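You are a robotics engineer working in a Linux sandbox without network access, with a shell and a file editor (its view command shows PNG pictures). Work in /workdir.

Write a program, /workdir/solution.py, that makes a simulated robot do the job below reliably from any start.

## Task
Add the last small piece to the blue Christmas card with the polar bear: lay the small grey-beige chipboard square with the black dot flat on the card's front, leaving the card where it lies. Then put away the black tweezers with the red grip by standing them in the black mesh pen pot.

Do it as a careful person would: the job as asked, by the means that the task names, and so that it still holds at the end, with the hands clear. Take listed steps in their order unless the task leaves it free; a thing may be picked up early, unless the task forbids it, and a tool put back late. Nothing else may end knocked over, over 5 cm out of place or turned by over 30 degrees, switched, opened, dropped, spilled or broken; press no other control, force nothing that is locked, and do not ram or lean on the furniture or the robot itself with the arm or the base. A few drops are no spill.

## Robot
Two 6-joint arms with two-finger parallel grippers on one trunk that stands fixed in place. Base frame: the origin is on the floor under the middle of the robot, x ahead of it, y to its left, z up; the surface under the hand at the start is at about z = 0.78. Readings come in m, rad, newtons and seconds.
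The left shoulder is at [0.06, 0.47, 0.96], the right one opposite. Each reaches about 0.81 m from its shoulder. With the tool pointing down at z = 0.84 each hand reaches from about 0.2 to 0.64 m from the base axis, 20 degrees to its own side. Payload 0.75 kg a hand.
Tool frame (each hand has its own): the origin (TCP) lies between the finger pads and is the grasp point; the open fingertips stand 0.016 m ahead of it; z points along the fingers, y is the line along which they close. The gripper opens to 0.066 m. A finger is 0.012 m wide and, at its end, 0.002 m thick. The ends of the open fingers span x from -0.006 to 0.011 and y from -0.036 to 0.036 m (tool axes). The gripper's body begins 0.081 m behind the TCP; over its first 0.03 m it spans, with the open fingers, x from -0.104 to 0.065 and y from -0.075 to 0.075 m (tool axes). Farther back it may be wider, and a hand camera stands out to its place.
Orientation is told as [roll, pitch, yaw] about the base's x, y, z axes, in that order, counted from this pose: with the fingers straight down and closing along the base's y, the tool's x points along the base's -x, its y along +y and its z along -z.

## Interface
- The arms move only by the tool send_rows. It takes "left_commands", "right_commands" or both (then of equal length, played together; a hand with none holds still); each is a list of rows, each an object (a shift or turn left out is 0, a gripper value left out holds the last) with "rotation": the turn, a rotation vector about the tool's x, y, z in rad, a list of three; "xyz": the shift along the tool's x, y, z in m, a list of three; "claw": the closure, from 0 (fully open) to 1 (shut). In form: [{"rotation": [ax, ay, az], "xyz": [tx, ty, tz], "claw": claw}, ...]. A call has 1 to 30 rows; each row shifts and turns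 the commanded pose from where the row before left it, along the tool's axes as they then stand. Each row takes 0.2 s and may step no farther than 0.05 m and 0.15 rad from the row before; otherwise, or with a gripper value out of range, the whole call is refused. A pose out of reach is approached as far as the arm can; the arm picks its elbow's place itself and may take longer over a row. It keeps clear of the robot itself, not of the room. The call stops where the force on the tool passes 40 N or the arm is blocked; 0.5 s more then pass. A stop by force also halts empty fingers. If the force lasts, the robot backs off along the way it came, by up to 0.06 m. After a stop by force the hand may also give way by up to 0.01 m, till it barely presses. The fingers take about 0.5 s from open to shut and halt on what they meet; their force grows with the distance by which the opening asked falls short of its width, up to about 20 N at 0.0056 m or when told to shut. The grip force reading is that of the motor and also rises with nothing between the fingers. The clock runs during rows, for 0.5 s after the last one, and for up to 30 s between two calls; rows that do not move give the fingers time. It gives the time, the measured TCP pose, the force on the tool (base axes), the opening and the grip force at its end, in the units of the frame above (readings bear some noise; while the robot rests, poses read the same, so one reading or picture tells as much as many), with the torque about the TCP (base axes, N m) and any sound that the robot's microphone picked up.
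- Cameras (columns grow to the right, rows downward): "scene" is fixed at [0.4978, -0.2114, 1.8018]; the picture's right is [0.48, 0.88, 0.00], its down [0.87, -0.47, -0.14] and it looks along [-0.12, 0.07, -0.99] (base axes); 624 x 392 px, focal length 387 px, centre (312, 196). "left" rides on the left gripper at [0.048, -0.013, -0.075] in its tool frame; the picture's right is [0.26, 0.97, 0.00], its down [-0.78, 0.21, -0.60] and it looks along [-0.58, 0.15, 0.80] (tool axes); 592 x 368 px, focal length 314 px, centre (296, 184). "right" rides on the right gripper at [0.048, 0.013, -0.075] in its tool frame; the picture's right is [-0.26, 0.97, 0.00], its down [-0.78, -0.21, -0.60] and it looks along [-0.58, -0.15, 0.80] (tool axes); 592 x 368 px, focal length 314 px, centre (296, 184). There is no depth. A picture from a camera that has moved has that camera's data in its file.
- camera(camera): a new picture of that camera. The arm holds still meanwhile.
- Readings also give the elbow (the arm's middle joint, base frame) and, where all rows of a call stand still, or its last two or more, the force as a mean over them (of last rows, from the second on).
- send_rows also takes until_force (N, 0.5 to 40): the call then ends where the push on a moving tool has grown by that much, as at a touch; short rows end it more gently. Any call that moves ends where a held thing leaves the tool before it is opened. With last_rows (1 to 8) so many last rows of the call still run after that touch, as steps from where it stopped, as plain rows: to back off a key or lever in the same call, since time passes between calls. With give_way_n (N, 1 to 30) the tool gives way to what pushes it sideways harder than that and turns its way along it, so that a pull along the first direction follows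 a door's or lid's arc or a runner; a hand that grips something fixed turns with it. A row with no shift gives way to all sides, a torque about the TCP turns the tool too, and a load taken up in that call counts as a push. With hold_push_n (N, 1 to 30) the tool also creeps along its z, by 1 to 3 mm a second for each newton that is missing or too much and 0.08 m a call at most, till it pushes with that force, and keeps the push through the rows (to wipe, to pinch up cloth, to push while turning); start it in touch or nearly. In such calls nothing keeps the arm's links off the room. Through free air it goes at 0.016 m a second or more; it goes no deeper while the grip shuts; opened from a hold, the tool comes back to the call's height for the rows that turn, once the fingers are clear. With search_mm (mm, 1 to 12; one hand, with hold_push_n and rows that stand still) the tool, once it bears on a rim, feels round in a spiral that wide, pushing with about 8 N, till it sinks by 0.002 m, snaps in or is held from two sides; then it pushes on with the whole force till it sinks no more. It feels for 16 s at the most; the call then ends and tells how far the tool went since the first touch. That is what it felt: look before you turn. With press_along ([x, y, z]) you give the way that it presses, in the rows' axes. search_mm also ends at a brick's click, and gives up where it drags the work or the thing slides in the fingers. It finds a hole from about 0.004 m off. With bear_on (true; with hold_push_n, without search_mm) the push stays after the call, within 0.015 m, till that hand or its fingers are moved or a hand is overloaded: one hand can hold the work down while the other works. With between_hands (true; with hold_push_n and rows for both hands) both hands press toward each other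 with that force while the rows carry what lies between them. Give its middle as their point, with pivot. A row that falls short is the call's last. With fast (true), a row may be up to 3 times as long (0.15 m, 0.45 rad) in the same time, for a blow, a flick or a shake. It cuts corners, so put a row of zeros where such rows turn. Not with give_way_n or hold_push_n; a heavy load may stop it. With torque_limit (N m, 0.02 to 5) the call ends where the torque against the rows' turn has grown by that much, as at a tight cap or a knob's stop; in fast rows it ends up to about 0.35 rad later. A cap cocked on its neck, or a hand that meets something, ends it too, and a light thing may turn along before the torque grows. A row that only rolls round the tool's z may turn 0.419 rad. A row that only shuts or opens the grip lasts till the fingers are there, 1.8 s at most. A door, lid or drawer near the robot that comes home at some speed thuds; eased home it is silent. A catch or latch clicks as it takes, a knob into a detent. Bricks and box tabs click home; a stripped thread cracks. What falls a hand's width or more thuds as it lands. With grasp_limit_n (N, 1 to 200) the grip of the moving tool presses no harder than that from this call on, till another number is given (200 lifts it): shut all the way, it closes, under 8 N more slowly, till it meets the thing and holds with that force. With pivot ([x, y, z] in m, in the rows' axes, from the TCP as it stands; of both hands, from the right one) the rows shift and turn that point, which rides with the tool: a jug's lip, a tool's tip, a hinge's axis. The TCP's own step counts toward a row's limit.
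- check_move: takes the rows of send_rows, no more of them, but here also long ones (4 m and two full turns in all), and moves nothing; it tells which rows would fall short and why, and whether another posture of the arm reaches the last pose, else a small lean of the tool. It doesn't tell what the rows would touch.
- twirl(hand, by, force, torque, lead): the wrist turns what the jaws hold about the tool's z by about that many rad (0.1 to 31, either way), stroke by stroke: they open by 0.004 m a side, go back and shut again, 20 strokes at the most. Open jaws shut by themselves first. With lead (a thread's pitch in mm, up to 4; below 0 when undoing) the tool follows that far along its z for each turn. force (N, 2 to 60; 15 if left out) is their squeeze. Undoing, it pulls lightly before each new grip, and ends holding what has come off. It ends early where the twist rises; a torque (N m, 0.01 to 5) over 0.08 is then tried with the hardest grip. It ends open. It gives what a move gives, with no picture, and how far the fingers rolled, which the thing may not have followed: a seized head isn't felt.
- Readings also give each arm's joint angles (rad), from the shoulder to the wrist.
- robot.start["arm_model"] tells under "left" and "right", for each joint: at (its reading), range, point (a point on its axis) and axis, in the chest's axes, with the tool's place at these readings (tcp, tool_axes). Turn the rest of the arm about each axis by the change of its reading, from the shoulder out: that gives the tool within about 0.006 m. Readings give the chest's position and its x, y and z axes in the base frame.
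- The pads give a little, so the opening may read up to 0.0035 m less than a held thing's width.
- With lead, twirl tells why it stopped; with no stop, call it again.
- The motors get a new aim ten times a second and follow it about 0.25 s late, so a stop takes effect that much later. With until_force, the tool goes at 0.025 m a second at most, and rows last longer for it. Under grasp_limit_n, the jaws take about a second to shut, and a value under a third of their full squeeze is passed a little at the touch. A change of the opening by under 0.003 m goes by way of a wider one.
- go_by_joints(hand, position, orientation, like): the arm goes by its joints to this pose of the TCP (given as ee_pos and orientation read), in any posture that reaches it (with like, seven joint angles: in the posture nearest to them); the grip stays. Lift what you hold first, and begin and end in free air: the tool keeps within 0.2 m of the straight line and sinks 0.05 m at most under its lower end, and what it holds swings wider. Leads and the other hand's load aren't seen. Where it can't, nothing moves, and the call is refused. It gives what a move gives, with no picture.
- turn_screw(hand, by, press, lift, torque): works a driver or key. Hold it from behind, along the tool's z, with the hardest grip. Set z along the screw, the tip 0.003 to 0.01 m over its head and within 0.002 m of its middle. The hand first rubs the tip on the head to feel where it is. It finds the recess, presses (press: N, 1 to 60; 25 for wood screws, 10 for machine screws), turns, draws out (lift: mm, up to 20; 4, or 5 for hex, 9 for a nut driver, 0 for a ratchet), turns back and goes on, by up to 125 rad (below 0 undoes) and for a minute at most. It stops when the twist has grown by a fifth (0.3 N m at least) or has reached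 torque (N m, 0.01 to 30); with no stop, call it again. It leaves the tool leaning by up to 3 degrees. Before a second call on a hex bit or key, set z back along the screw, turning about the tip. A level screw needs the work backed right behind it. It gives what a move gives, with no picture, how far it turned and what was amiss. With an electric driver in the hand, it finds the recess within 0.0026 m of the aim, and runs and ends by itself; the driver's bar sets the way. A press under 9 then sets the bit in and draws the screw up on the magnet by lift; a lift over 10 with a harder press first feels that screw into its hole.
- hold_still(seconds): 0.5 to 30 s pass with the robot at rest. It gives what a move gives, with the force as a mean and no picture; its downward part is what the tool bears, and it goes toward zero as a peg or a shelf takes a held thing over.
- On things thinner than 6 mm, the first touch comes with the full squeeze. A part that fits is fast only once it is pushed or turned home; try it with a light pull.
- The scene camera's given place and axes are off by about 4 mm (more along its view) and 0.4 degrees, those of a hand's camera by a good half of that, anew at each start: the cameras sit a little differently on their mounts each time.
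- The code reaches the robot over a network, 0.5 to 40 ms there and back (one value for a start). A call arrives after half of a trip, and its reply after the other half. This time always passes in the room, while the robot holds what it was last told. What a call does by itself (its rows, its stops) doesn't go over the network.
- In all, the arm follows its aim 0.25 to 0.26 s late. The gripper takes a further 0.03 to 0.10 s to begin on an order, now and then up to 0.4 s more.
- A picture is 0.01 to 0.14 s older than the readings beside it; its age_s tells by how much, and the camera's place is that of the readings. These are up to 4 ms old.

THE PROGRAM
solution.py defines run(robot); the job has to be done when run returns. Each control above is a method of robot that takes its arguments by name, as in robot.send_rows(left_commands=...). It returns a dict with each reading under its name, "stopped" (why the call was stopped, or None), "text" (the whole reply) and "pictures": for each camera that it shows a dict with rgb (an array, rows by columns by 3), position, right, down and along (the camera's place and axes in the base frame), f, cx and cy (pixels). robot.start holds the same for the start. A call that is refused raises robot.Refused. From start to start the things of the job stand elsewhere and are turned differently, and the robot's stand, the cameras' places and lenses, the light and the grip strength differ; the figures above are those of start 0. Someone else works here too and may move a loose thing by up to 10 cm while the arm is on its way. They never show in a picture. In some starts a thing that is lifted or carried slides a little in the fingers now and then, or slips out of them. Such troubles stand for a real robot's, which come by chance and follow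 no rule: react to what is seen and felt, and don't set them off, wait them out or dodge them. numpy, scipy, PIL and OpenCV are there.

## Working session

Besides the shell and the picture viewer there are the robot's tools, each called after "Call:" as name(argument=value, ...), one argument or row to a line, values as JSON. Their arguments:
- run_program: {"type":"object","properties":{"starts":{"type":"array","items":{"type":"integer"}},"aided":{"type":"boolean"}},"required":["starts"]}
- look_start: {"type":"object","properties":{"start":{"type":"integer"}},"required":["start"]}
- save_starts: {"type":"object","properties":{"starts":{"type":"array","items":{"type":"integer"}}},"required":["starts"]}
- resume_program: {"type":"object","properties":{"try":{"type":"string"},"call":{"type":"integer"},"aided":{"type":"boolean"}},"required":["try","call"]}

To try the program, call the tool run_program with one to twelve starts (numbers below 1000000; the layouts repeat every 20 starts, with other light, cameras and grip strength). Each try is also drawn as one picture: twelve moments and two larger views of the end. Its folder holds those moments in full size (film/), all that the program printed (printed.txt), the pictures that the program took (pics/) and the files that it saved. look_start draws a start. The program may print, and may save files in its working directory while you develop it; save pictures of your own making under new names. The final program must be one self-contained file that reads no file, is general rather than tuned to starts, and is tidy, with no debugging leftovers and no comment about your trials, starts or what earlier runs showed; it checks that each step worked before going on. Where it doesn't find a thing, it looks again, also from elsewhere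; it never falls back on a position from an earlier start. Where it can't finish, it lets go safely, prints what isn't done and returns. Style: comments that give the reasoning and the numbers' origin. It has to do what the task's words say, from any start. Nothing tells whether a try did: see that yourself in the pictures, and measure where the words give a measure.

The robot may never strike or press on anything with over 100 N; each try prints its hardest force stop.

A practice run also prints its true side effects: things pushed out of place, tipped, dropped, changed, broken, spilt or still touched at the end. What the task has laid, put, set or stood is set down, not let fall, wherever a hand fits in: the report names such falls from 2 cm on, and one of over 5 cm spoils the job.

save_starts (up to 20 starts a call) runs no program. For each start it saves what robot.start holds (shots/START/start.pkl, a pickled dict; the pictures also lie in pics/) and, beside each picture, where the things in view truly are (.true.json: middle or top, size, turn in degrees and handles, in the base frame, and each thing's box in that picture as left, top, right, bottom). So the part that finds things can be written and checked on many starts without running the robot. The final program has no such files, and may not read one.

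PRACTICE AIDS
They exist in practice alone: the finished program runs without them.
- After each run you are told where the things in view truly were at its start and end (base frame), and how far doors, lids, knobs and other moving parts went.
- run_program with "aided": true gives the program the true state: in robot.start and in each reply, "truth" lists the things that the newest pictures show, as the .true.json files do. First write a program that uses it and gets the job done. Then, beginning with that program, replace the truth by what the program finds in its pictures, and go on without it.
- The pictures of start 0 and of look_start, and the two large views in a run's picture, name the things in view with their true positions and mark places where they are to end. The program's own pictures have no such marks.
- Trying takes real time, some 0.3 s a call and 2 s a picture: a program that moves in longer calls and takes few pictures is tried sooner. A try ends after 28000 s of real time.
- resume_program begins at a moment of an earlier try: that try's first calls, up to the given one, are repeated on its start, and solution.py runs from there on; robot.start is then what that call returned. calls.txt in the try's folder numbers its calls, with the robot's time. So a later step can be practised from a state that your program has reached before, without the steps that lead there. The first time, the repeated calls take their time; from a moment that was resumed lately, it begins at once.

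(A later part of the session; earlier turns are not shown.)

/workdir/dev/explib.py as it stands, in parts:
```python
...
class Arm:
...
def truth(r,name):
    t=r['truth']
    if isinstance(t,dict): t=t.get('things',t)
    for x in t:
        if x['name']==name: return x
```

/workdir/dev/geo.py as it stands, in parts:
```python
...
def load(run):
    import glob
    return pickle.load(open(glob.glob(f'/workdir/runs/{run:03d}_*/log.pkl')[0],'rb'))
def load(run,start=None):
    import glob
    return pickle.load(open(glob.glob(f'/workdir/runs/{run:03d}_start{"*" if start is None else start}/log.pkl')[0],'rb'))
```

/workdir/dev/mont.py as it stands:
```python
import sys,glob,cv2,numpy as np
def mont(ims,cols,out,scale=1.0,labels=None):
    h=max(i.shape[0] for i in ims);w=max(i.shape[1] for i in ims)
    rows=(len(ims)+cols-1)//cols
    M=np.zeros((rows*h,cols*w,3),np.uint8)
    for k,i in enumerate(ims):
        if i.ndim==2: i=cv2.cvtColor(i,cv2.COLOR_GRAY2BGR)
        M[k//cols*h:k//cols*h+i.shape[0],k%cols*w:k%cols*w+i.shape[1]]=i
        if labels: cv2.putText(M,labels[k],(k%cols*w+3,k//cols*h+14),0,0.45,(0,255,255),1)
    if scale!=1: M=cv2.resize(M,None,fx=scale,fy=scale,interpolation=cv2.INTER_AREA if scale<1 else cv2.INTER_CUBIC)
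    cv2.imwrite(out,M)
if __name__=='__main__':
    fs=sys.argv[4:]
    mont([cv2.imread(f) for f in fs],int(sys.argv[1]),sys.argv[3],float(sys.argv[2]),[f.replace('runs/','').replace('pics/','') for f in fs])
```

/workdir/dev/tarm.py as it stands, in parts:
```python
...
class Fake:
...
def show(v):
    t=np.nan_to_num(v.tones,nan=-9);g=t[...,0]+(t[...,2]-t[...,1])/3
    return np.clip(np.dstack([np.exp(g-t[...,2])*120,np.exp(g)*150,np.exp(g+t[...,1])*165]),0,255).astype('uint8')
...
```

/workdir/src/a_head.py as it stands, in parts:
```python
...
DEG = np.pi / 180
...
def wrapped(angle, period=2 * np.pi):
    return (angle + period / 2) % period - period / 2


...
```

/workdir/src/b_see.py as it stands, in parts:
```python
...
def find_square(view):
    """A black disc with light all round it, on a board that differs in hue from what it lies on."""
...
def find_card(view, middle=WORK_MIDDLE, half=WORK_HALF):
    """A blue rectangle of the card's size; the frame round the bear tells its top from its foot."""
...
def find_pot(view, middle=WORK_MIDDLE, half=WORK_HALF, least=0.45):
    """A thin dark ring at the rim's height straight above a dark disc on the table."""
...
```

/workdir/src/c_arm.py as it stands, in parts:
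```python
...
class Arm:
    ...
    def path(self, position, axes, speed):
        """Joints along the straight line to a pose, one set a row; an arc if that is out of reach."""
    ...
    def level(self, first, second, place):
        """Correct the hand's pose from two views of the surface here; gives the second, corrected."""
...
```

```bash
cd /workdir; cat src/b_see.py
```

```text
# ---------------------------------------------------------------- pictures

LIGHT, RED, YELLOW = range(3)


def tones_of(rgb):
    """Log brightness, red over green and green over blue: light and colour cast only shift them."""
    red, green, blue = np.moveaxis(np.log(np.asarray(rgb, np.float32) + 4), -1, 0)
    return np.dstack([(red + green + blue) / 3, red - green, green - blue])


def sample(image, pixels):
    """The image's values at these (column, row) places; NaN outside it."""
    places = np.clip(pixels, -9, 9999).astype(np.float32).reshape(-1, pixels.shape[-2], 2)
    values = cv2.remap(image, places, None, cv2.INTER_LINEAR, borderValue=(np.nan,) * 3)
    return values.reshape(pixels.shape[:-1] + image.shape[2:])


def capped(values, cap):
    """Evidence from -1 to 1; what is hidden counts neither for nor against."""
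    return np.nan_to_num(np.clip(values / cap, -1, 1))


class View:
    """A picture with its camera. Tones are told relative to the table's wood; hidden is NaN.

    On that scale the mat is about (0.1, -0.10, -0.23), the card (0.1, -0.28, -0.23), the red
    pad (-1.0, 0.85, -0.17), and black things are below -0.8 in light.
    """

    def __init__(self, picture, wood=0.0):
        self.tones = tones_of(picture["rgb"]) - np.float32(wood)
        self.position = np.array(picture["position"], float)
        axes = np.column_stack([picture["right"], picture["down"], picture["along"]])
        self.axes = Rotation.from_matrix(axes).as_matrix()
        self.focal = picture["f"]
        self.centre = np.array([picture["cx"], picture["cy"]]) - 0.5

    def project(self, points):
        local = (points - self.position) @ self.axes
        return self.centre + self.focal * local[..., :2] / np.maximum(local[..., 2:], 1e-4)

    def rays(self, pixels):
        return (pixels - self.centre) / self.focal @ self.axes[:, :2].T + self.axes[:, 2]

    def on_level(self, pixels, z):
        rays = self.rays(pixels)
        return self.position + rays * (z - self.position[2]) / rays[..., 2:]

    def at(self, points):
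        return sample(self.tones, self.project(points))

    def plan(self, z, step, middle=WORK_MIDDLE, half=WORK_HALF):
        """A level grid of points and their tones: the picture as if seen from straight above."""
        xs, ys = (m + np.arange(-h, h, step) for m, h in zip(middle, np.broadcast_to(half, 2)))
        points = np.stack(np.meshgrid(xs, ys, z, indexing="ij"), -1)[:, :, 0]
        return points, self.at(points)

    def moved(self, pivot, turn, shift):
        other = copy.copy(self)
        other.axes = turn @ self.axes
        other.position = pivot + turn @ (self.position - pivot) + shift
        return other


def wood_tone(picture):
    """The table's tone in this camera: the yellower of the bright pixels on the work area."""
    tones = View(picture).plan(TABLE_Z, 0.005)[1].reshape(-1, 3)
    tones = tones[tones[:, LIGHT] > np.nanpercentile(tones[:, LIGHT], 90) - 0.6]
    return np.median(tones[tones[:, YELLOW] > np.percentile(tones[:, YELLOW], 92) - 0.1], axis=0)


def is_wood(tones):
    return (np.abs(tones) < [0.8, 0.1, 0.11]).all(-1)


def is_mat(tones):
    return (np.abs(tones - [0, -0.10, -0.23]) < [0.7, 0.08, 0.1]).all(-1)


def surface_under(view, place, radius):
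    """The height of the table or of the mat, whichever shows more of round this place."""
    tones = view.plan(TABLE_Z, 0.003, place, radius)[1]
    return MAT_Z if is_mat(tones).sum() > 2 * is_wood(tones).sum() else TABLE_Z


def set_on_surface(view, point, top, radius):
    """The foot of a thing whose top, this high above its surface, shows where the point does."""
    z = surface_under(view, point, radius)
    return view.on_level(view.project(point), z + top) - UP * top


def ring_steps(image, inner, outer, count):
    """Round each cell of a plan, by direction: how the value rises from one radius to the other."""
    def shifted(offset):
        matrix = np.float32([[1, 0, -offset[1]], [0, 1, -offset[0]]])
        return cv2.warpAffine(image, matrix, image.shape[::-1], borderValue=np.nan)
    return np.array([shifted(way * outer) - shifted(way * inner) for way in circle(count)])


def peak(score):
    return np.unravel_index(np.argmax(score), score.shape)


def fit_outline(image, outline, guess, spread):
    """Fit outline(parameters) = (pixels, pixels just outside them) to edges where the image rises.

    Gives the parameters and the share of the outline that lies within a pixel of such an edge.
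    """
    found = guess = np.array(guess, float)
    for reach in (8, 4, 3):
        pixels, outside = outline(found)
        normals = (outside - pixels) / np.linalg.norm(outside - pixels, axis=1, keepdims=True)
        steps = np.arange(-reach - 2, reach + 2.05, 0.1)
        profiles = sample(image, pixels[:, None] + normals[:, None] * steps[:, None])
        slopes = gaussian_filter1d(profiles, 8, axis=1, order=1, truncate=2.5)[:, 20:-20]
        slopes = np.nan_to_num(slopes)
        seen = slopes.max(1) > 0
        edges = pixels + normals * steps[20 + slopes.argmax(1), None]

        def misses(parameters):
            return ((outline(parameters)[0] - edges) * normals).sum(1)[seen]

        found = least_squares(lambda x: np.r_[misses(x), 0.5 * (x - guess) / spread], found,
                              loss="soft_l1", f_scale=0.5, x_scale=spread).x
    return found, np.sum(np.abs(misses(found)) < 1) / len(pixels)


# ---------------------------------------------------------------- finding the things

def find_square(view):
    """A black disc with light all round it, on a board that differs in hue from what it lies on."""
    step = 0.0015
    points, tones = view.plan(TABLE_Z + SQUARE_TOP, step)
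    rises = ring_steps(tones[..., LIGHT], 0.0055 / step, 0.0125 / step, 12)
    score = np.sort(np.nan_to_num(rises), axis=0)[1]
    for _ in range(4):
        if score.max() < 0.55:
            break
        near = level_distance(points, points[peak(score)]) < 0.02
        dot = points[near & (score > 0.6 * score.max())].mean(0)
        score[near] = 0
        square = board_round(view, set_on_surface(view, dot, SQUARE_TOP, 0.05))
        if square:
            return square
    return None


def board_round(view, dot):
    """The square whose dot is here, or None if no such board shows round it."""
    top = UP * SQUARE_TOP
    ring = view.at(dot + top + circle(24) * 0.012)
    if np.isnan(ring).mean() > 0.5:
        return None
    board = np.nanmedian(ring, axis=0)
    if not (abs(board[RED] + 0.02) < 0.1 and -0.25 < board[YELLOW] < -0.04):
        return None
    hues = cv2.GaussianBlur(view.tones - board, (3, 3), 0)[..., [RED, YELLOW]]
    unlike = np.minimum(np.linalg.norm(hues, axis=-1), 0.15)
    sides, normals = rectangle(SQUARE_HALF, 10)

    def outline(x, margin=0.0):
        thing = Thing(dot + top + [x[0], x[1], 0], x[2])
        return [view.project(on_thing(thing, (sides - DOT_PLACE) * x[3] + normals * out))
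                for out in (-margin, 0.002)]

    def contrast(yaw):
        inside, outside = outline([0, 0, yaw, 1], 0.002)
        return capped(sample(unlike, outside) - sample(unlike, inside), 0.1).mean()

    yaw = max(np.arange(0, 360, 4) * DEG, key=contrast)
    x, _ = fit_outline(unlike, outline, [0, 0, yaw, 1], np.array([0.001, 0.001, 0.05, 0.03]))
    if contrast(yaw) < 0.15:
        return None
    return Thing(on_thing(Thing(dot + [x[0], x[1], 0], x[2]), -DOT_PLACE * x[3]), x[2])


def find_card(view, middle=WORK_MIDDLE, half=WORK_HALF):
    """A blue rectangle of the card's size; the frame round the bear tells its top from its foot."""
    step = 0.002
    points, tones = view.plan(TABLE_Z + CARD_TOP, step, middle, half)
    bright = tones[..., LIGHT] > -0.7
    blue = bright & (tones[..., RED] < -0.18)
    evidence = np.float32(blue - 1.0 * is_wood(tones) - 0.2 * is_mat(tones))
    deep = np.float32(capped(np.minimum(tones[..., RED] + 0.3, 0), -0.4) * blue)
    cells = np.mgrid[-45:46, -45:46].transpose(1, 2, 0) * step
    best, card = -np.inf, None
    for yaw in np.arange(0, 360, 4) * DEG:
        local = cells @ rotation(UP * yaw)[:2, :2]
        edge = (np.abs(local) - CARD_HALF).max(-1)
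        frame = np.abs((np.abs(local - [STAMP_X, 0]) - STAMP_HALF).max(-1))
        score = cv2.filter2D(evidence, -1, np.float32(edge < 0), borderType=cv2.BORDER_CONSTANT)
        score += cv2.filter2D(deep, -1, np.float32(3 * (frame < 0.003) - (frame < 0.009)))
        if score.max() > best:
            best, card = score.max(), Thing(points[peak(score)], yaw)
    # A quarter of the card has to show; the other blue things on the table are smaller.
    if best * step ** 2 < CARD_HALF.prod():
        return None
    return Thing(set_on_surface(view, card.place, CARD_TOP, 0.1), card.yaw)


def find_pot(view, middle=WORK_MIDDLE, half=WORK_HALF, least=0.45):
    """A thin dark ring at the rim's height straight above a dark disc on the table."""
    step = 0.002
    points, low = view.plan(TABLE_Z + POT_FLOOR, step, middle, half)
    high = view.plan(TABLE_Z + POT_HEIGHT - 0.001, step, middle, half)[1]
    rim = ring_steps(high[..., LIGHT], POT_RADIUS / step, POT_RADIUS / step + 3, 36)
    foot = ring_steps(low[..., LIGHT], POT_FOOT_RADIUS / step - 2, POT_FOOT_RADIUS / step + 5, 36)
    score = (2 * capped(rim, 0.9).mean(0) + capped(foot, 0.4).mean(0)) / 3
    if score.max() < least:
        return None
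    return Thing(points[peak(score)] - UP * POT_FLOOR, 0.0)


def is_pad(tones):
    return (tones[..., RED] > 0.45) & (tones[..., YELLOW] < 0.05) & (tones[..., LIGHT] > -1.7)


def find_tweezers(view):
    """Lying tweezers: a red oval with a narrow black handle, which ends in a bright rivet.

    The place is that of the pad's middle, and the yaw is toward the points.
    """
    step = 0.001
    points, tones = view.plan(MAT_Z + PAD_TOP, step)
    count, labels, stats, _ = cv2.connectedComponentsWithStats(np.uint8(is_pad(tones)))
    shares = stats[:, cv2.CC_STAT_AREA] * step ** 2 / (np.pi * PAD_HALF.prod())
    yaws = np.arange(360) * DEG
    along, across = heading(yaws)[:, None], heading(yaws + np.pi / 2)[:, None]
    best, found = 0.4, None
    for label in range(1, count):
        if not 0.45 < shares[label] < 1.7:
            continue
        pad = set_on_surface(view, points[labels == label].mean(0), PAD_TOP, 0.04)
        handle = pad + UP * PAD_TOP + along * np.linspace(-0.05, -0.02, 12)[:, None]
        light = [view.at(handle + across * side)[..., LIGHT] for side in (-0.011, -0.002, 0.002, 0.011)]
        score = (capped(light[0] - light[1], 1.0) + capped(light[3] - light[2], 1.0)).mean(1) / 2
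        score = gaussian_filter1d(score, 3, mode="wrap")
        if score.max() > best:
            best, found = score.max(), Thing(pad, yaws[score.argmax()])
    rivet = find_rivet(view, found) if found else None
    if rivet is None:
        return found
    return Thing(found.place, np.arctan2(*(found.place - rivet)[1::-1]))


def find_rivet(view, tweezers):
    """The bright spot 4.5 mm across in the black tail, if it shows within 1 cm of its place."""
    step = 0.0003
    guess = on_thing(tweezers, [RIVET_X, 0, PAD_TOP - 0.0005])
    points, tones = view.plan(guess[2], step, guess, 0.014)
    light = cv2.GaussianBlur(tones[..., LIGHT], (0, 0), 1.5)
    score = np.nan_to_num(-ring_steps(light, 0.001 / step, 0.0035 / step, 12)).min(0)
    return points[score > 0.8 * score.max()].mean(0) if score.max() > 0.4 else None


# ---------------------------------------------------------------- the hand's true pose

def texture(view, place, step):
    """A plan of the fine grain of the surface round this place, and where it is bare."""
    points, tones = view.plan(place[2], step, place, 0.13)
    bare = (is_mat if place[2] > (TABLE_Z + MAT_Z) / 2 else is_wood)(cv2.GaussianBlur(tones, (3, 3), 0))
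    bare = cv2.erode(np.float32(bare), np.ones((7, 7)))
    light = np.nan_to_num(tones[..., LIGHT])
    shade = cv2.GaussianBlur(light * bare, (0, 0), 3) / (cv2.GaussianBlur(bare, (0, 0), 3) + 1e-6)
    return points, (cv2.GaussianBlur(light, (0, 0), 0.8) - shade) * bare, bare


def match_texture(first, second, place, reach):
    """Pixels in two views that show the same patch, each pair with a weight by direction.

    Wood grain fixes a patch across the grain far better than along it, hence the weights.
    """
    step, half = 0.0005, 16
    points, grain_a, bare_a = texture(first, place, step)
    _, grain_b, bare_b = texture(second, place, step)
    usable = cv2.blur(bare_a * bare_b, (2 * half + 1,) * 2) > 0.88
    wide = half + reach
    pairs = []
    for i in range(wide, len(points) - wide, 14):
        for j in range(wide, len(points) - wide, 14):
            if not usable[i, j]:
                continue
            score = cv2.matchTemplate(grain_b[i - wide:i + wide + 1, j - wide:j + wide + 1],
                                      grain_a[i - half:i + half + 1, j - half:j + half + 1],
                                      cv2.TM_CCOEFF_NORMED)
            u, v = peak(score)
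            if score[u, v] < 0.5 or min(u, v) == 0 or max(u, v) == 2 * reach:
                continue
            # A paraboloid through the peak and its neighbours gives the fraction of a cell.
            s = score[u - 1:u + 2, v - 1:v + 2].astype(float)
            mixed = (s[0, 2] + s[2, 0] - s[0, 0] - s[2, 2]) / 4
            bend = [[2 * s[1, 1] - s[0, 1] - s[2, 1], mixed], [mixed, 2 * s[1, 1] - s[1, 0] - s[1, 2]]]
            sharpness, ways = np.linalg.eigh(bend)
            if sharpness[0] < 1e-4:
                continue
            fraction = np.linalg.solve(bend, [s[2, 1] - s[0, 1], s[1, 2] - s[1, 0]]) / 2
            if np.abs(fraction).max() < 1.5:
                shift = np.r_[(fraction + [u, v] - reach) * step, 0]
                pairs.append((first.project(points[i, j]), second.project(points[i, j] + shift),
                              (ways * np.sqrt(sharpness / sharpness[1])).T))
    if len(pairs) < 25:
        raise Setback("too little of the table's texture shows to level the hand")
    return map(np.array, zip(*pairs))


def level_error(views, pivots, place):
    """The turn and rise of the hand that make two views of the surface at this place agree."""
    # Unknowns and their likely sizes: the turn (the 2 to 6 degrees given), the rise, and the
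    # far smaller turn and shift by which the error changes from one view to the other.
    spread = np.r_[[4 * DEG] * 3, 0.006, [0.25 * DEG] * 3, [0.0006] * 3]

    def corrected(x):
        return (views[0].moved(pivots[0], rotation(x[:3] + x[4:7]), UP * x[3] + x[7:]),
                views[1].moved(pivots[1], rotation(x[:3]), UP * x[3]))

    x = np.zeros(10)
    for reach, tolerances in ((14, (2e-3, 1e-3, 4e-4, 2e-4)), (4, (3e-4, 1.5e-4, 1e-4))):
        pixels_a, pixels_b, weights = match_texture(*corrected(x), place, reach)

        def misses(x):
            a, b = corrected(x)
            apart = a.on_level(pixels_a, place[2]) - b.on_level(pixels_b, place[2])
            return np.einsum("nij,nj->ni", weights, apart[:, :2])

        # Narrowing the tolerance sheds false matches and things that stand above the surface.
        for tolerance in tolerances:
            trust = tolerance / (tolerance ** 2 + (misses(x) ** 2).sum(1, keepdims=True))
            x = least_squares(lambda x: np.r_[(misses(x) * trust).ravel(), x / spread], x,
                              x_scale=spread).x
    if np.mean(np.linalg.norm(misses(x), axis=1) < 0.0003) < 0.4:
        raise Setback("two pictures of the table do not agree")
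    return rotation(x[:3]), x[3]
```

```bash
cd /workdir; cat src/c_arm.py
```

```text
# ---------------------------------------------------------------- the arm

JOINTS = [0, 1, 3, 4, 5, 6]     # the readings have a seventh entry that does not move


class Kinematics:
    """One arm: a waist, a shoulder and an elbow, then a wrist whose three axes meet in a point."""

    def __init__(self, start, side):
        model = start["arm_model"][side]
        chest, chest_axes = np.array(start["chest position"]), np.array(start["chest axes"])
        self.points = np.array(model["point"])[JOINTS] @ chest_axes + chest
        self.axes = np.array(model["axis"])[JOINTS] @ chest_axes
        self.tcp = model["tcp"] @ chest_axes + chest
        self.tool = Rotation.from_matrix((model["tool_axes"] @ chest_axes).T).as_matrix()
        # From here on the model is told for all joints at zero.
        self.tcp, self.tool, self.points, self.axes = self.chain(-np.array(model["at"])[JOINTS])
        self.limits = np.array(model["range"])[JOINTS] + [0.1, -0.1]
        # A nearly straight elbow makes friction read as a large force, a nearly straight wrist
        # spins its two rolls, and a fully bent one brings the gripper up to the forearm.
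        self.limits[2, 0] = 0.45
        self.limits[4] = 0.25, 2.03

    def chain(self, joints):
        """The TCP, the tool's axes, and a point on each joint's axis with that axis."""
        turn, shift, points, axes = np.eye(3), np.zeros(3), [], []
        for point, axis, step in zip(self.points, self.axes, rotation(self.axes * joints[:, None])):
            points.append(turn @ point + shift)
            axes.append(turn @ axis)
            turn, shift = turn @ step, shift + turn @ (point - step @ point)
        return turn @ self.tcp + shift, turn @ self.tool, np.array(points), np.array(axes)

    def forward(self, joints):
        return self.chain(joints)[:2]

    def inverse(self, position, axes):
        """The joints for a pose, elbow up and wrist bent down; stretched if it is too far."""
        shoulder, elbow, wrist = self.points[[1, 2, 4]]
        aim = position + axes @ self.tool.T @ (wrist - self.tcp) - shoulder
        upper, fore = (complex(link[0], link[2]) for link in (elbow - shoulder, wrist - elbow))
        span = complex(np.hypot(*aim[:2]), aim[2])
        cosine = (abs(span) ** 2 - abs(upper) ** 2 - abs(fore) ** 2) / (2 * abs(upper * fore))
        bend = np.angle(fore / upper) + np.arccos(np.clip(cosine, -1, 1))
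        dip = np.angle((upper + fore * np.exp(-1j * bend)) / span)
        joints = np.array([np.arctan2(aim[1], aim[0]) * np.sign(self.axes[0, 2]), dip, bend, 0, 0, 0])
        basis = np.column_stack([self.axes[3], self.axes[4], np.cross(self.axes[3], self.axes[4])])
        rest = self.tool @ self.forward(joints)[1].T @ axes @ self.tool.T
        joints[3:] = Rotation.from_matrix(basis.T @ rest @ basis).as_euler("XYX")
        joints[5] *= np.sign(self.axes[3] @ self.axes[5])
        return joints

    def allows(self, joints):
        return bool(np.all((joints > self.limits[:, 0]) & (joints < self.limits[:, 1])))

    def lag(self, joints):
        """How far each joint's command is from the joint: by sag, and either way by friction.

        The figures are fitted to the readings; both grow with the lever that the weight has.
        """
        tcp, _, points, axes = self.chain(joints)
        outward = np.cross(axes[1], UP)
        arm, forearm = (points[4] - points[1]) @ outward - 0.45, (tcp - points[2]) @ outward - 0.3
        sag = [0, -0.017 - 0.05 * arm, -0.006 - 0.056 * forearm, -0.001, -0.001, 0]
        friction = [0.0026, 0.02 + 0.03 * arm, 0.008, 0.0036, 0.005, 0.0033]
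        return np.array(sag), np.array(friction)


def on_finger(points, side, opening):
    """Points of a finger in tool axes; side is the sign of that finger's y."""
    return (np.asarray(points) + [0, opening / 2, 0]) * [1, side, 1]


def camera_mount(view, opening):
    """Where the hand's camera truly sits, from the fingertips' outline in a view in tool axes."""
    corners = np.array([TIP_NEAR + 0.018 * EDGE_NEAR, TIP_NEAR, TIP_FAR, TIP_FAR + 0.015 * EDGE_FAR])
    shares = np.linspace(0.15, 0.85, 10)[:, None]
    edge = np.vstack([a + (b - a) * shares for a, b in zip(corners, corners[1:])])
    points = np.vstack([on_finger(edge, side, opening) for side in (-1, 1)])
    along = np.gradient(view.project(points).reshape(2, 3, -1, 2), axis=2)
    normals = (along[..., ::-1] * [1, -1] * np.reshape([1, -1], (2, 1, 1, 1))).reshape(-1, 2)
    normals /= np.linalg.norm(normals, axis=1, keepdims=True)

    def outline(shift):
        pixels = view.project(points - shift)
        return pixels, pixels + normals

    light = np.exp(view.tones[..., LIGHT])
    shifts = np.mgrid[-8:9, -8:9, -8:9].reshape(3, -1).T * 0.001
    pixels = outline(shifts[:, None])[0]
    score = capped(np.log(sample(light, pixels + 3 * normals) / sample(light, pixels - 3 * normals)), 0.7)
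    shift, share = fit_outline(light, outline, shifts[score.sum(1).argmax()], np.full(3, 0.003))
    return view.position + shift, share


class Arm:
    """One arm with its camera. Poses in and out are true ones, as far as they are known."""

    def __init__(self, robot, side):
        self.robot, self.side, self.reply = robot, side, robot.start
        self.model = Kinematics(robot.start, side)
        self.shoulder = self.model.points[1]
        self.twist, self.rise = np.eye(3), 0.0      # from the read pose to the true one
        # At rest the shoulder and the elbow hang this much under their command.
        self.command = self.joints + [0, -0.009, -0.006, 0, 0, 0]
        self.learnt_lag = np.zeros((2, 6))          # beyond the model's, turning back and forth
        picture = robot.start["pictures"][side]
        self.wood = wood_tone(picture)
        position, axes = self.read_pose
        self.given_mount = View(picture, self.wood).moved(position, axes.T, -position)
        self.mount, self.mount_quality = camera_mount(self.given_mount, self.opening)

    @property
    def read_pose(self):
        turn = Rotation.from_euler("xyz", self.reply[self.side + "_orientation"]).as_matrix()
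        return np.array(self.reply[self.side + "_ee_pos"]), turn @ hand_axes(0.0)

    @property
    def pose(self):
        position, axes = self.read_pose
        return position + UP * self.rise, self.twist @ axes

    @property
    def joints(self):
        return self.model.inverse(*self.read_pose)

    @property
    def opening(self):
        return self.reply[self.side + "_width"]

    def joints_for(self, position, axes):
        return self.model.inverse(position - UP * self.rise, self.twist.T @ axes)

    def reaches(self, position, axes):
        return self.model.allows(self.joints_for(position, axes))

    def bearing(self, place):
        return np.arctan2(*(place - self.shoulder)[1::-1])

    # ---- moving

    def send(self, commands, claw=None, **options):
        """Play joint commands as rows, one each."""
        for first in range(0, len(commands), 30):
            rows = []
            for command in commands[first:first + 30]:
                (p0, r0), (p1, r1) = self.model.forward(self.command), self.model.forward(command)
                rows.append({"xyz": (r0.T @ (p1 - p0)).tolist(),
                             "rotation": rotation_vector(r0.T @ r1).tolist(),
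                             **({} if claw is None else {"claw": claw})})
                self.command = command
            self.reply = self.robot.send_rows(**{self.side + "_commands": rows}, **options)
            if self.reply["stopped"] or "out of reach" in self.reply["text"]:
                self.command = self.joints
                raise Setback(self.reply["stopped"] or f"the {self.side} arm fell short")

    def path(self, position, axes, speed):
        """Joints along the straight line to a pose, one set a row; an arc if that is out of reach."""
        start, goal = self.joints, self.joints_for(position, axes)
        if not self.model.allows(goal):
            raise Setback(f"the {self.side} hand cannot reach {np.round(position, 3)}")
        begin, end = self.model.forward(start)[0], self.model.forward(goal)[0]
        # A row takes 0.2 s; the joints may turn 3 rad for each metre of that speed.
        length = max(np.linalg.norm(end - begin), np.linalg.norm(goal - start) / 3)
        count = int(length / (0.2 * speed)) + 1
        # The last row's way is spread over three, so that the arm does not swing on.
        shares = (np.r_[1:count, count - 0.45, count - 0.15, count] / count)[:, None]
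        arc = start + (goal - start) * shares
        line = np.array([self.model.inverse(point, self.model.forward(joints)[1])
                         for point, joints in zip(begin + (end - begin) * shares, arc)])
        margin = np.minimum(line - self.model.limits[:, 0], self.model.limits[:, 1] - line)
        return np.vstack([start, line if margin.min() > -0.08 else arc])

    def follow(self, path):
        """Lead each joint by its lag, the way that it turns. Gives the ways that they last turned."""
        ways, commands = np.zeros(6), [self.command]
        anchor = path[0]
        for joints in path[1:]:
            # Less than a step of the encoders (1.5 mrad) is not worth crossing the friction for.
            turning = np.abs(joints - anchor) > 0.001
            ways = np.where(turning, np.sign(joints - anchor), ways)
            anchor = np.where(turning, joints, anchor)
            sag, friction = self.model.lag(joints)
            learnt = self.learnt_lag.mean(0) + ways * np.diff(self.learnt_lag, axis=0)[0] / 2
            command = joints + sag + ways * friction + learnt
            (p0, r0), (p1, r1) = self.model.forward(commands[-1]), self.model.forward(command)
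            size = max(np.linalg.norm(p1 - p0) / 0.047, np.linalg.norm(rotation_vector(r0.T @ r1)) / 0.14)
            commands += list(np.linspace(commands[-1], command, int(size) + 2)[1:])
        self.send(commands[1:])
        return ways

    def move(self, position, axes, speed=0.18, within=0.004):
        """Go through free air to a pose, and correct until the readings are this close to it."""
        for _ in range(4):
            path = self.path(position, axes, speed)
            ways = self.follow(path)
            short = np.clip(path[-1] - self.joints, -0.008, 0.008)
            self.learnt_lag += 0.6 * short * [ways < 0, ways > 0]
            self.learnt_lag = np.clip(self.learnt_lag, -0.025, 0.025)
            if np.linalg.norm(self.pose[0] - position) < within:
                return
        if np.linalg.norm(self.pose[0] - position) > within + 0.006:
            raise Setback(f"the {self.side} hand is held up on its way")

    def shift(self, offset, **options):
        position, axes = self.pose
        self.move(position + offset, axes, **options)

    def touch_down(self, position, axes, press):
        """Lower onto a surface expected at this pose, until the hand stays `press` above its aim.

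        The force readings are mostly friction, but the soft arm is a spring of under 1 N a mm.
        Gives how far above the expected height the hand has stopped.
        """
        for depth in np.arange(press + 0.001, press + 0.012, 0.002):
            self.follow(self.path(position - UP * depth, axes, 0.02))
            above = self.pose[0][2] - position[2]
            if above + depth > press:
                return above
        raise Setback("no surface was felt where it was seen")

    def set_opening(self, opening, **options):
        self.send([self.command] * 2, float(np.clip(1 - opening / FULL_OPENING, 0, 1)), **options)

    def grip(self, force):
        """Shut the fingers with this force, wait until they stand, and give their opening."""
        for _ in range(5):
            before = self.opening
            self.set_opening(0.0, grasp_limit_n=force)
            if abs(before - self.opening) < 0.0004:
                break
        return self.opening

    # ---- looking

    def look(self):
        """A view from the hand with the fingers blanked out; view.hand is the hand's pose then."""
        view = View(self.robot.camera(camera=self.side)["pictures"][self.side], self.wood)
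        axes = view.axes @ self.given_mount.axes.T
        position = view.position - axes @ self.given_mount.position
        if self.mount_quality < 0.95 and self.opening > 0.06:
            again = camera_mount(view.moved(position, axes.T, -position), self.opening)
            if again[1] > self.mount_quality:
                self.mount, self.mount_quality = again
        view.position = position + axes @ self.mount
        blade = [TIP_NEAR, TIP_FAR, TIP_NEAR + 0.065 * EDGE_NEAR, TIP_FAR + 0.085 * EDGE_FAR,
                 [-0.02, 0.07, -0.05]]
        root = [[0.016, 0.024, -0.029], [0.016, 0.09, -0.029], [-0.02, 0.07, -0.05]]
        hidden = np.zeros(view.tones.shape[:2], np.uint8)
        for side in (-1, 1):
            for part in (blade, root):
                pixels = view.project(position + on_finger(part, side, self.opening) @ axes.T)
                cv2.fillConvexPoly(hidden, cv2.convexHull(np.int32(np.round(pixels))), 1)
        view.tones[cv2.dilate(hidden, np.ones((5, 5))) > 0] = np.nan
        view = view.moved(position, self.twist, UP * self.rise)
        view.hand = position + UP * self.rise, self.twist @ axes
        return view

    def level(self, first, second, place):
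        """Correct the hand's pose from two views of the surface here; gives the second, corrected."""
        position, axes = second.hand
        turn, rise = level_error((first, second), (first.hand[0], position), place)
        if np.linalg.norm(rotation_vector(turn @ self.twist)) > 12 * DEG or abs(self.rise + rise) > 0.02:
            raise Setback("the pictures give no likely tilt and height of the hand")
        self.twist, self.rise = turn @ self.twist, self.rise + rise
        view = second.moved(position, turn, UP * rise)
        view.hand = position + UP * rise, turn @ axes
        return view
```

```bash
cd /workdir; cat dev/explib.py; cat dev/tarm.py; cat dev/geo.py | head -60; cat solution.py | head -120; cat runs/003_start1/printed.txt | tail -30
```

```text
import numpy as np, pickle, cv2
from scipy.spatial.transform import Rotation as Rot
R0=np.diag([-1.,1.,-1.])
LOG=[]
def pose(r,h):
    return np.array(r[h+'_ee_pos']), Rot.from_euler('xyz',r[h+'_orientation']).as_matrix()@R0
def keep(tag,r,**kw):
    LOG.append(dict(tag=tag,r=r,**kw))
def dump():
    pickle.dump(LOG,open('log.pkl','wb'))
class Arm:
    def __init__(s,robot,h):
        s.robot=robot;s.h=h;s.r=robot.start
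        s.cp,s.cR=pose(s.r,h)
    def rows(s,p0,R0_,p,R,step=0.04,turn=0.12,claw=None):
        rv=Rot.from_matrix(R0_.T@R).as_rotvec()
        n=max(1,int(np.ceil(max(np.linalg.norm(p-p0)/step,np.linalg.norm(rv)/turn))))
        out=[]
        for i in range(n):
            Ri=R0_@Rot.from_rotvec(rv*i/n).as_matrix()
            row=dict(xyz=(Ri.T@(p-p0)/n).tolist(),rotation=(rv/n).tolist())
            if claw is not None: row['claw']=claw
            out.append(row)
        return out
    def go(s,p,R=None,claw=None,step=0.04,still=0,tag='go',**kw):
        p=np.array(p,float); R=s.cR if R is None else R
        rows=s.rows(s.cp,s.cR,p,R,step=step,claw=claw)+[{'xyz':[0,0,0]}]*still
        for i in range(0,len(rows),30):
            s.r=s.robot.send_rows(**{s.h+'_commands':rows[i:i+30]},**kw)
        s.cp,s.cR=p,R
        s.show(tag)
        return s.r
    def show(s,tag):
        mp,mR=pose(s.r,s.h)
        print(tag,s.h,'t',s.r['time_s'],'cmd',s.cp.round(4),'err mm',((mp-s.cp)*1e3).round(1),'deg',np.degrees(Rot.from_matrix(mR@s.cR.T).as_rotvec()).round(2),'F',s.r[s.h+'_ft_force'],'w',s.r[s.h+'_width'],s.r[s.h+'_grasp_force'],s.r['stopped'],list(s.r.get('pictures',{})))
        keep(tag,s.r,h=s.h,cp=s.cp,cR=s.cR)
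    def pic(s,tag='pic',cam=None):
        r=s.robot.camera(camera=cam or s.h)
        keep(tag,r,h=s.h,last=s.r,cam=cam or s.h)
        return r
def frame(z,y):
    z=np.array(z,float);z/=np.linalg.norm(z)
    y=np.array(y,float);y-=z*(y@z);y/=np.linalg.norm(y)
    return np.c_[np.cross(y,z),y,z]
def yawR(a): return Rot.from_euler('z',a,degrees=True).as_matrix()@R0
def truth(r,name):
    t=r['truth']
    if isinstance(t,dict): t=t.get('things',t)
    for x in t:
        if x['name']==name: return x
import sys,time,pickle;sys.path.insert(0,'/workdir/dev')
from geo import load,mont
exec(''.join(open('/workdir/src/'+f).read() for f in ('a_head.py','b_see.py','c_arm.py')))
np.set_printoptions(suppress=True,linewidth=200)
class Fake:
    def camera(s,camera): return s.r
def show(v):
    t=np.nan_to_num(v.tones,nan=-9);g=t[...,0]+(t[...,2]-t[...,1])/3
    return np.clip(np.dstack([np.exp(g-t[...,2])*120,np.exp(g)*150,np.exp(g+t[...,1])*165]),0,255).astype('uint8')
if __name__=='__main__':
  for s in range(20):
    F=Fake();F.start=pickle.load(open(f'/workdir/shots/{s}/start.pkl','rb'));o=[]
    for h in ('left','right'):
        A=Arm(F,h);o+=[((A.mount-A.given_mount.position)*1e3).round(1),round(A.mount_quality,2),np.abs(A.joints-np.array(F.start[h+'_joint angles'])[JOINTS]).max().round(4),np.abs(A.model.forward(A.joints)[0]-A.read_pose[0]).max().round(4),A.wood.round(2)]
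    if s%3==0 or min(o[1],o[6])<.9: print(s,*o)
  for s in (1,7,2,23):
    L=load(3,s);F=Fake();F.start=L[0]['r']
    for h,f,prs in (('left',find_square,[(1,2),(9,10)]),('right',find_tweezers,[(5,6),(9,8)])):
        A=Arm(F,h);E=[e for e in L if e['tag']=='pic' and e['cam']==h]
        def look(i): F.r=E[i]['r'];A.reply=E[i]['last'];return A.look()
        for i,j in prs:
            t=time.time();th=f(look(i));v=A.level(look(i),look(j),th.place)
            print(s,h,(rotation_vector(A.twist)/DEG).round(2),round(A.rise*1e3,1),[(None if x is None else ((x.place*1e3).round(1).tolist(),round(float(x.yaw/DEG),1))) for x in (f(look(i)),f(v))],round(time.time()-t,1))
  L=load(2);F.start=L[0]['r'];ims=[]
  for h in ('left','right'):
    A=Arm(F,h);E=[e for e in L if e['tag']=='pic' and e['cam']==h]
    for i in ((3,5,6,7) if h=='left' else (3,4)): ims.append(show(look(i)))
  mont(ims,3,'/tmp/a.png',.7)
import numpy as np,cv2,pickle
from scipy.spatial.transform import Rotation as Rot
from mont import mont
class Cam:
    def __init__(s,p):
        s.rgb=p['rgb'];s.p=np.array(p['position'],float)
        s.R=Rot.from_matrix(np.c_[p['right'],p['down'],p['along']]).as_matrix()
        s.K=np.array([[p['f'],0,p['cx']-.5],[0,p['f'],p['cy']-.5],[0,0,1]])
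    def proj(s,X):
        c=(np.asarray(X,float)-s.p)@s.R@s.K.T
        return c[...,:2]/c[...,2:]
    def ray(s,uv):
        uv=np.asarray(uv,float)
        return np.concatenate([uv,np.ones(uv.shape[:-1]+(1,))],-1)@np.linalg.inv(s.K).T@s.R.T
    def hit(s,uv,z):
        d=s.ray(uv);return s.p+d*((z-s.p[2])/d[...,2:])
    def ortho(s,x0,x1,y0,y1,res,z,img=None):
        X,Y=np.meshgrid(np.arange(x0,x1,res),np.arange(y0,y1,res),indexing='ij')
        P=np.stack([X,Y,np.full_like(X,z)],-1)
        uv=s.proj(P).astype('float32'); uv[((P-s.p)@s.R[:,2])<0]=-10
        return cv2.remap(s.rgb if img is None else img,uv[...,0],uv[...,1],cv2.INTER_CUBIC)
def load(run):
    import glob
    return pickle.load(open(glob.glob(f'/workdir/runs/{run:03d}_*/log.pkl')[0],'rb'))
def load(run,start=None):
    import glob
    return pickle.load(open(glob.glob(f'/workdir/runs/{run:03d}_start{"*" if start is None else start}/log.pkl')[0],'rb'))
import numpy as np, pickle, cv2
from scipy.spatial.transform import Rotation as Rot
R0=np.diag([-1.,1.,-1.])
LOG=[]
def pose(r,h):
    return np.array(r[h+'_ee_pos']), Rot.from_euler('xyz',r[h+'_orientation']).as_matrix()@R0
def keep(tag,r,**kw):
    LOG.append(dict(tag=tag,r=r,**kw))
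def dump():
    pickle.dump(LOG,open('log.pkl','wb'))
class Arm:
    def __init__(s,robot,h):
        s.robot=robot;s.h=h;s.r=robot.start
        s.cp,s.cR=pose(s.r,h)
    def rows(s,p0,R0_,p,R,step=0.04,turn=0.12,claw=None):
        rv=Rot.from_matrix(R0_.T@R).as_rotvec()
        n=max(1,int(np.ceil(max(np.linalg.norm(p-p0)/step,np.linalg.norm(rv)/turn))))
        out=[]
        for i in range(n):
            Ri=R0_@Rot.from_rotvec(rv*i/n).as_matrix()
            row=dict(xyz=(Ri.T@(p-p0)/n).tolist(),rotation=(rv/n).tolist())
            if claw is not None: row['claw']=claw
            out.append(row)
        return out
    def go(s,p,R=None,claw=None,step=0.04,still=0,tag='go',**kw):
        p=np.array(p,float); R=s.cR if R is None else R
        rows=s.rows(s.cp,s.cR,p,R,step=step,claw=claw)+[{'xyz':[0,0,0]}]*still
        for i in range(0,len(rows),30):
            s.r=s.robot.send_rows(**{s.h+'_commands':rows[i:i+30]},**kw)
        s.cp,s.cR=p,R
        s.show(tag)
        return s.r
    def show(s,tag):
        mp,mR=pose(s.r,s.h)
        print(tag,s.h,'t',s.r['time_s'],'cmd',s.cp.round(4),'err mm',((mp-s.cp)*1e3).round(1),'deg',np.degrees(Rot.from_matrix(mR@s.cR.T).as_rotvec()).round(2),'F',s.r[s.h+'_ft_force'],'w',s.r[s.h+'_width'],s.r[s.h+'_grasp_force'],s.r['stopped'],list(s.r.get('pictures',{})))
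        keep(tag,s.r,h=s.h,cp=s.cp,cR=s.cR)
    def pic(s,tag='pic',cam=None):
        r=s.robot.camera(camera=cam or s.h)
        keep(tag,r,h=s.h,last=s.r,cam=cam or s.h)
        return r
def frame(z,y):
    z=np.array(z,float);z/=np.linalg.norm(z)
    y=np.array(y,float);y-=z*(y@z);y/=np.linalg.norm(y)
    return np.c_[np.cross(y,z),y,z]
def yawR(a): return Rot.from_euler('z',a,degrees=True).as_matrix()@R0
def truth(r,name):
    t=r['truth']
    if isinstance(t,dict): t=t.get('things',t)
    for x in t:
        if x['name']==name: return x
import numpy as np
from scipy.spatial.transform import Rotation as Rot
def rotm(v): return Rot.from_rotvec(v).as_matrix()
def rotv(R): return Rot.from_matrix(R).as_rotvec()
J6=[0,1,3,4,5,6]
class Kin:
    def __init__(s,start,h):
        m=start['arm_model'][h]; C=np.array(start['chest axes']).T; c=np.array(start['chest position'])
        s.at=np.array(m['at'])[J6]; s.range=np.array(m['range'])[J6]
        s.pt=np.array(m['point'])[J6]@C.T+c; s.ax=np.array(m['axis'])[J6]@C.T
        s.ax/=np.linalg.norm(s.ax,axis=1)[:,None]
        s.tcp=C@m['tcp']+c; s.axes=Rot.from_matrix(C@np.array(m['tool_axes']).T).as_matrix()
    def fk(s,q,full=False):
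        R=np.eye(3);t=np.zeros(3);P=[];A=[]
        for a,p,d in zip(s.ax,s.pt,q-s.at):
            P.append(R@p+t);A.append(R@a)
            Rj=rotm(a*d); t=t+R@(p-Rj@p); R=R@Rj
        p=R@s.tcp+t
        if full:
            P=np.array(P);A=np.array(A)
            return p,R@s.axes,np.r_[np.cross(A,p-P).T,A.T],P
        return p,R@s.axes
    def ik(s,p,R,q):
        q=np.array(q,float)
        for i in range(60):
            pp,RR,J,_=s.fk(q,True)
            e=np.r_[p-pp,rotv(R@RR.T)]
            if np.abs(e).max()<1e-6: return q
            d=np.linalg.solve(J.T@J+1e-5*np.eye(6),J.T@e)
            q+=d*min(1,0.3/np.abs(d).max())
        return None
def run(robot):
    try: go(robot)
    finally: dump()
def jsteps(A,K,tag):
    q0=K.ik(A.cp,A.cR,np.array(A.r[A.h+'_joint angles'])[J6])
    seq=list(range(1,9))+list(range(7,-9,-1))+list(range(-7,1))
    amp=np.array([2,5,4,4,4,4])*1e-3
    for k in seq:
        p,R=K.fk(q0+amp*k*np.array([1,1,-1,1,1,1]))
        A.go(p,R,tag=tag)
def go(robot):
    keep('start',robot.start)
    Arm.show=lambda s,tag: keep(tag,s.r,h=s.h,cp=s.cp,cR=s.cR)
    L=Arm(robot,'left');R=Arm(robot,'right')
    KL=Kin(robot.start,'left');KR=Kin(robot.start,'right')
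    rng=np.random.default_rng(0)
    R.go([0.25,-0.55,1.1],yawR(0))
    L.go([0.25,0.5,1.1],yawR(0));L.pic(cam='scene')
    sq=np.array(truth(robot.start,'chipboard square')['centre']);cd=np.array(truth(robot.start,'card front')['centre'])
    for yaw in (0,-45,-90):
        for d in ([0.07,0,-0.18],[0.03,0,-0.10],[0,0,-0.06],[0.02,0.02,-0.09]):
            L.go(sq+yawR(yaw)@d,yawR(yaw),still=1);L.pic()
    jsteps(L,KL,'stepL')
    for yaw in (-90,-45,0):
        for d in ([0.07,0,-0.18],[0.03,0,-0.10]):
            L.go(cd+yawR(yaw)@d,yawR(yaw),still=1);L.pic()
    L.go([0.25,0.5,1.1],yawR(0))
    R.go([0.28,-0.3,1.05],yawR(0),still=1);R.pic()
    R.go([0.35,-0.1,1.0],yawR(20),still=1);R.pic()
    R.go([0.48,-0.22,1.0],yawR(0),still=1);R.pic()
    R.go([0.55,-0.2,0.92],frame([0.3,0.05,-1],[0,1,0]),still=1);R.pic()
    R.go([0.60,-0.19,0.87],frame([0.4,0.1,-1],[0,1,0]),still=1);R.pic()
    t=np.array([0.156,0.988,0]);n=np.array([0.988,-0.156,0])
    g=np.array(truth(robot.start,'tweezers')['centre'])-0.028*t
    for th,ro,ds in ((0.1,0.35,[[0.05,0,-0.16],[0.03,0,-0.1],[0.0,0,-0.1]]),(0.45,0.32,[[0,0,-0.12],[0.02,0,-0.16],[0.02,0.02,-0.12]])):
        z=np.sin(th)*t+np.cos(th)*(np.sin(ro)*n+np.cos(ro)*np.array([0,0,-1]))
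        Rg=frame(z,np.cross(t,z))
        for d in ds:
            R.go(g+Rg@d,Rg,still=1);R.pic()
```

View /workdir/start0/pics/000_scene.png

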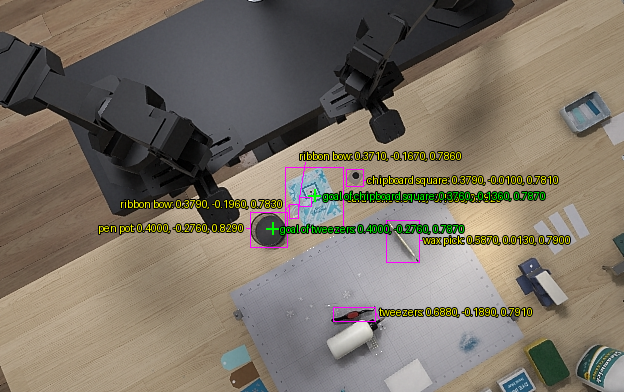

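```bash
cd /workdir; python3 - <<'E'
import sys,json,glob;sys.path.insert(0,'dev')
from geo import load
L=load(3,1)
r=L[5]['r'];print(L[5]['tag'],r.keys());
r=[e for e in L if e['tag']=='go'][3]['r'];print(r.keys());print(r['text']);print(r.get('pictures'));
for t in r['truth']:
    if t['name'] in('chipboard square','tweezers','pen pot','card front','ribbon bow'):print(t)
print([t['name'] for t in L[0]['r']['truth']])
for t in L[0]['r']['truth']:
    print(t['name'],t.get('centre'),t.get('size'))
E
ls runs/003_start1 runs/003_start1/film; head -5 runs/003_start1/calls.txt
```

```text
pic dict_keys(['stopped', 'text', 'taken', 'truth', 'pictures'])
dict_keys(['stopped', 'text', 'time_s', 'left_ee_pos', 'left_orientation', 'left_ft_force', 'left_torque', 'left_width', 'left_grasp_force', 'left_joint angles', 'left_elbow', 'right_ee_pos', 'right_orientation', 'right_ft_force', 'right_torque', 'right_width', 'right_grasp_force', 'right_joint angles', 'right_elbow', "left joints allow a turn about the tool's z of", 'chest position', 'chest axes', 'truth', 'pictures'])
time_s: 9.0
left_ee_pos: [0.3736, 0.1417, 0.8878]
left_orientation: [-0.012, -0.005, -0.002]
left_ft_force: [-1.8, 1.4, 3.8]
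left_torque: [0.26, 0.28, 0.03]
left_width: 0.0661
left_grasp_force: 0.1
left_joint angles: [0.806, 0.422, 0.0, 1.567, 0.007, 1.14, 0.799]
left_elbow: [0.183, 0.3419, 1.209]
right_ee_pos: [0.2506, -0.5508, 1.0965]
right_orientation: [0.013, 0.003, -0.002]
right_ft_force: [5.8, -1.1, 0.5]
right_torque: [-0.16, -0.21, -0.04]
right_width: 0.0661
right_grasp_force: 0.1
right_joint angles: [-0.41, -0.489, 0.0, 1.915, 0.01, 1.724, -0.408]
right_elbow: [-0.0209, -0.4349, 1.2531]
left joints allow a turn about the tool's z of: [3.84, -2.269]
chest position: [-0.0001, 0.0002, 0.9599]
chest axes: [[1.0, 0.0, 0.0], [0.0, 1.0, 0.0], [0.0, 0.0, 1.0]]
{}
{'name': 'chipboard square', 'centre': [0.404, 0.144, 0.781], 'size': [0.033, 0.036, 0.002], 'yaw': -39.0, 'tilt': 0, 'foot_top_z': [0.78, 0.782]}
{'name': 'tweezers', 'centre': [0.688, -0.189, 0.791], 'size': [0.12, 0.017, 0.009], 'yaw': -99.0, 'tilt': 2, 'foot_top_z': [0.786, 0.796]}
{'name': 'pen pot', 'centre': [0.355, -0.306, 0.829], 'size': [0.08, 0.08, 0.098], 'yaw': 70.0, 'tilt': 0, 'foot_top_z': [0.78, 0.878]}
{'name': 'card front', 'centre': [0.394, 0.001, 0.782], 'handles': [[0.452, 0.041, 0.781]], 'moves': 'turns', 'axis': [0.57, -0.82, 0.0], 'pivot': [0.338, -0.038, 0.78], 'now': -0.0, 'shut_open': [0.0, 172.0]}
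{'name': 'ribbon bow', 'centre': [0.41, -0.025, 0.786], 'moves': 'turns', 'axis': [0.82, 0.57, 0.0], 'pivot': [0.418, -0.032, 0.785], 'now': -0.0, 'shut_open': [-4.0, 60.0]}
{'name': 'ribbon bow', 'centre': [0.436, -0.042, 0.783], 'moves': 'turns', 'axis': [-0.82, -0.57, 0.0], 'pivot': [0.422, -0.037, 0.785], 'now': -4.5, 'shut_open': [-9.0, 60.0]}
['chipboard square', 'tweezers', 'pen pot', 'card front', 'ribbon bow', 'ribbon bow', 'wax pick', 'pointed paper snowflake', 'pick cap', 'feathery paper snowflake', 'pointed paper snowflake']
chipboard square [0.404, 0.144, 0.781] [0.033, 0.036, 0.002]
tweezers [0.688, -0.189, 0.791] [0.12, 0.017, 0.009]
pen pot [0.355, -0.306, 0.829] [0.08, 0.08, 0.098]
card front [0.394, 0.001, 0.782] None
ribbon bow [0.41, -0.025, 0.786] None
ribbon bow [0.436, -0.042, 0.783] None
wax pick [0.587, 0.013, 0.79] [0.008, 0.008, 0.133]
pointed paper snowflake [0.608, -0.33, 0.786] [0.021, 0.018, 0.0]
pick cap [0.641, -0.229, 0.791] [0.01, 0.01, 0.038]
feathery paper snowflake [0.637, -0.182, 0.786] [0.02, 0.018, 0.0]
pointed paper snowflake [0.661, -0.228, 0.786] [0.021, 0.018, 0.0]
runs/003_start1:
calls.txt
film
film.png
log.pkl
pics
printed.txt
solution.py

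runs/003_start1/film:
00_0s.png
01_10s.png
02_22s.png
03_28s.png
04_38s.png
05_49s.png
06_63s.png
07_73s.png
08_84s.png
09_89s.png
10_100s.png
11_106s.png
1 2.1 s send_rows
2 4.9 s send_rows
3 4.9 s camera
4 7.7 s send_rows
5 7.7 s camera
```

```bash
cd /workdir; cat > dev/tcard.py <<'E'
from tarm import *
from explib import truth
ims=[]
for s in (1,7,2,23):
    L=load(3,s);F=Fake();F.start=L[0]['r']
    A=Arm(F,'left');E=[e for e in L if e['tag']=='pic' and e['cam']=='left']
    def look(i): F.r=E[i]['r'];A.reply=E[i]['last'];return A.look()
    th=find_square(look(5));A.level(look(5),look(6),th.place)
    c=truth(F.start,'card front');cc=np.array(c['centre']);cy=np.arctan2(*(np.array(c['handles'][0])-c['pivot'])[1::-1])
    for i in range(12,18):
        v=look(i);t=time.time();cd=find_card(v,cc,0.2)
        print(s,i,None if cd is None else (((cd.place-cc)*1e3).round(1),round(wrapped(cd.yaw-cy)/DEG)),round(time.time()-t,1))
        if s==1 and i<16: ims.append(show(v))
    A=Arm(F,'right');E=[e for e in L if e['tag']=='pic' and e['cam']=='right']
    pc=np.array(truth(F.start,'pen pot')['centre'])
    v=look(0);p=find_pot(v,pc,0.2,0.1);print('pot',None if p is None else ((p.place-pc)*1e3).round(1))
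    if s in(1,7): ims.append(show(v))
mont(ims,3,'/tmp/a.png',.7)
E
cd dev; python3 tcard.py
```

```text
1 12 (array([ 2.,  4., -2.]), 1) 0.6
1 13 (array([ 0.,  4., -2.]), 1) 0.6
1 14 (array([ 0.,  2., -2.]), 1) 0.6
1 15 (array([ 0.,  2., -2.]), 1) 0.6
1 16 (array([ 0.,  0., -2.]), 1) 0.6
1 17 (array([-2.,  0., -2.]), 1) 0.6
pot [ 16.  10. -49.]
7 12 (array([-2.,  6., -2.]), -4) 0.6
7 13 (array([ 0.,  0., -2.]), -4) 0.6
7 14 (array([ 2., -2., -2.]), -4) 0.6
7 15 (array([ 2., -2., -2.]), -4) 0.6
7 16 (array([ 2., -2., -2.]), -4) 0.5
7 17 (array([ 2., -2., -2.]), -4) 0.4
pot [  2.   0. -49.]
2 12 (array([ 2.,  4., -2.]), 1) 0.5
2 13 (array([ 2.,  4., -2.]), 1) 0.6
2 14 (array([ 2.,  6., -2.]), 1) 0.5
2 15 (array([ 0.,  4., -2.]), 1) 0.6
2 16 (array([ 0.,  6., -2.]), 1) 0.6
2 17 (array([ 2.,  4., -2.]), 1) 0.5
pot [ 10.   2. -49.]
23 12 (array([-8., 30., -2.]), 2) 0.4
23 13 (array([ 2.,  6., -2.]), 2) 0.4
23 14 (array([ 2.,  4., -2.]), 2) 0.4
23 15 (array([ 2.,  4., -2.]), 2) 0.4
23 16 (array([ 4.,  2., -2.]), 2) 0.5
23 17 (array([ 0.,  6., -2.]), 2) 0.5
pot [  0.   2. -49.]
```

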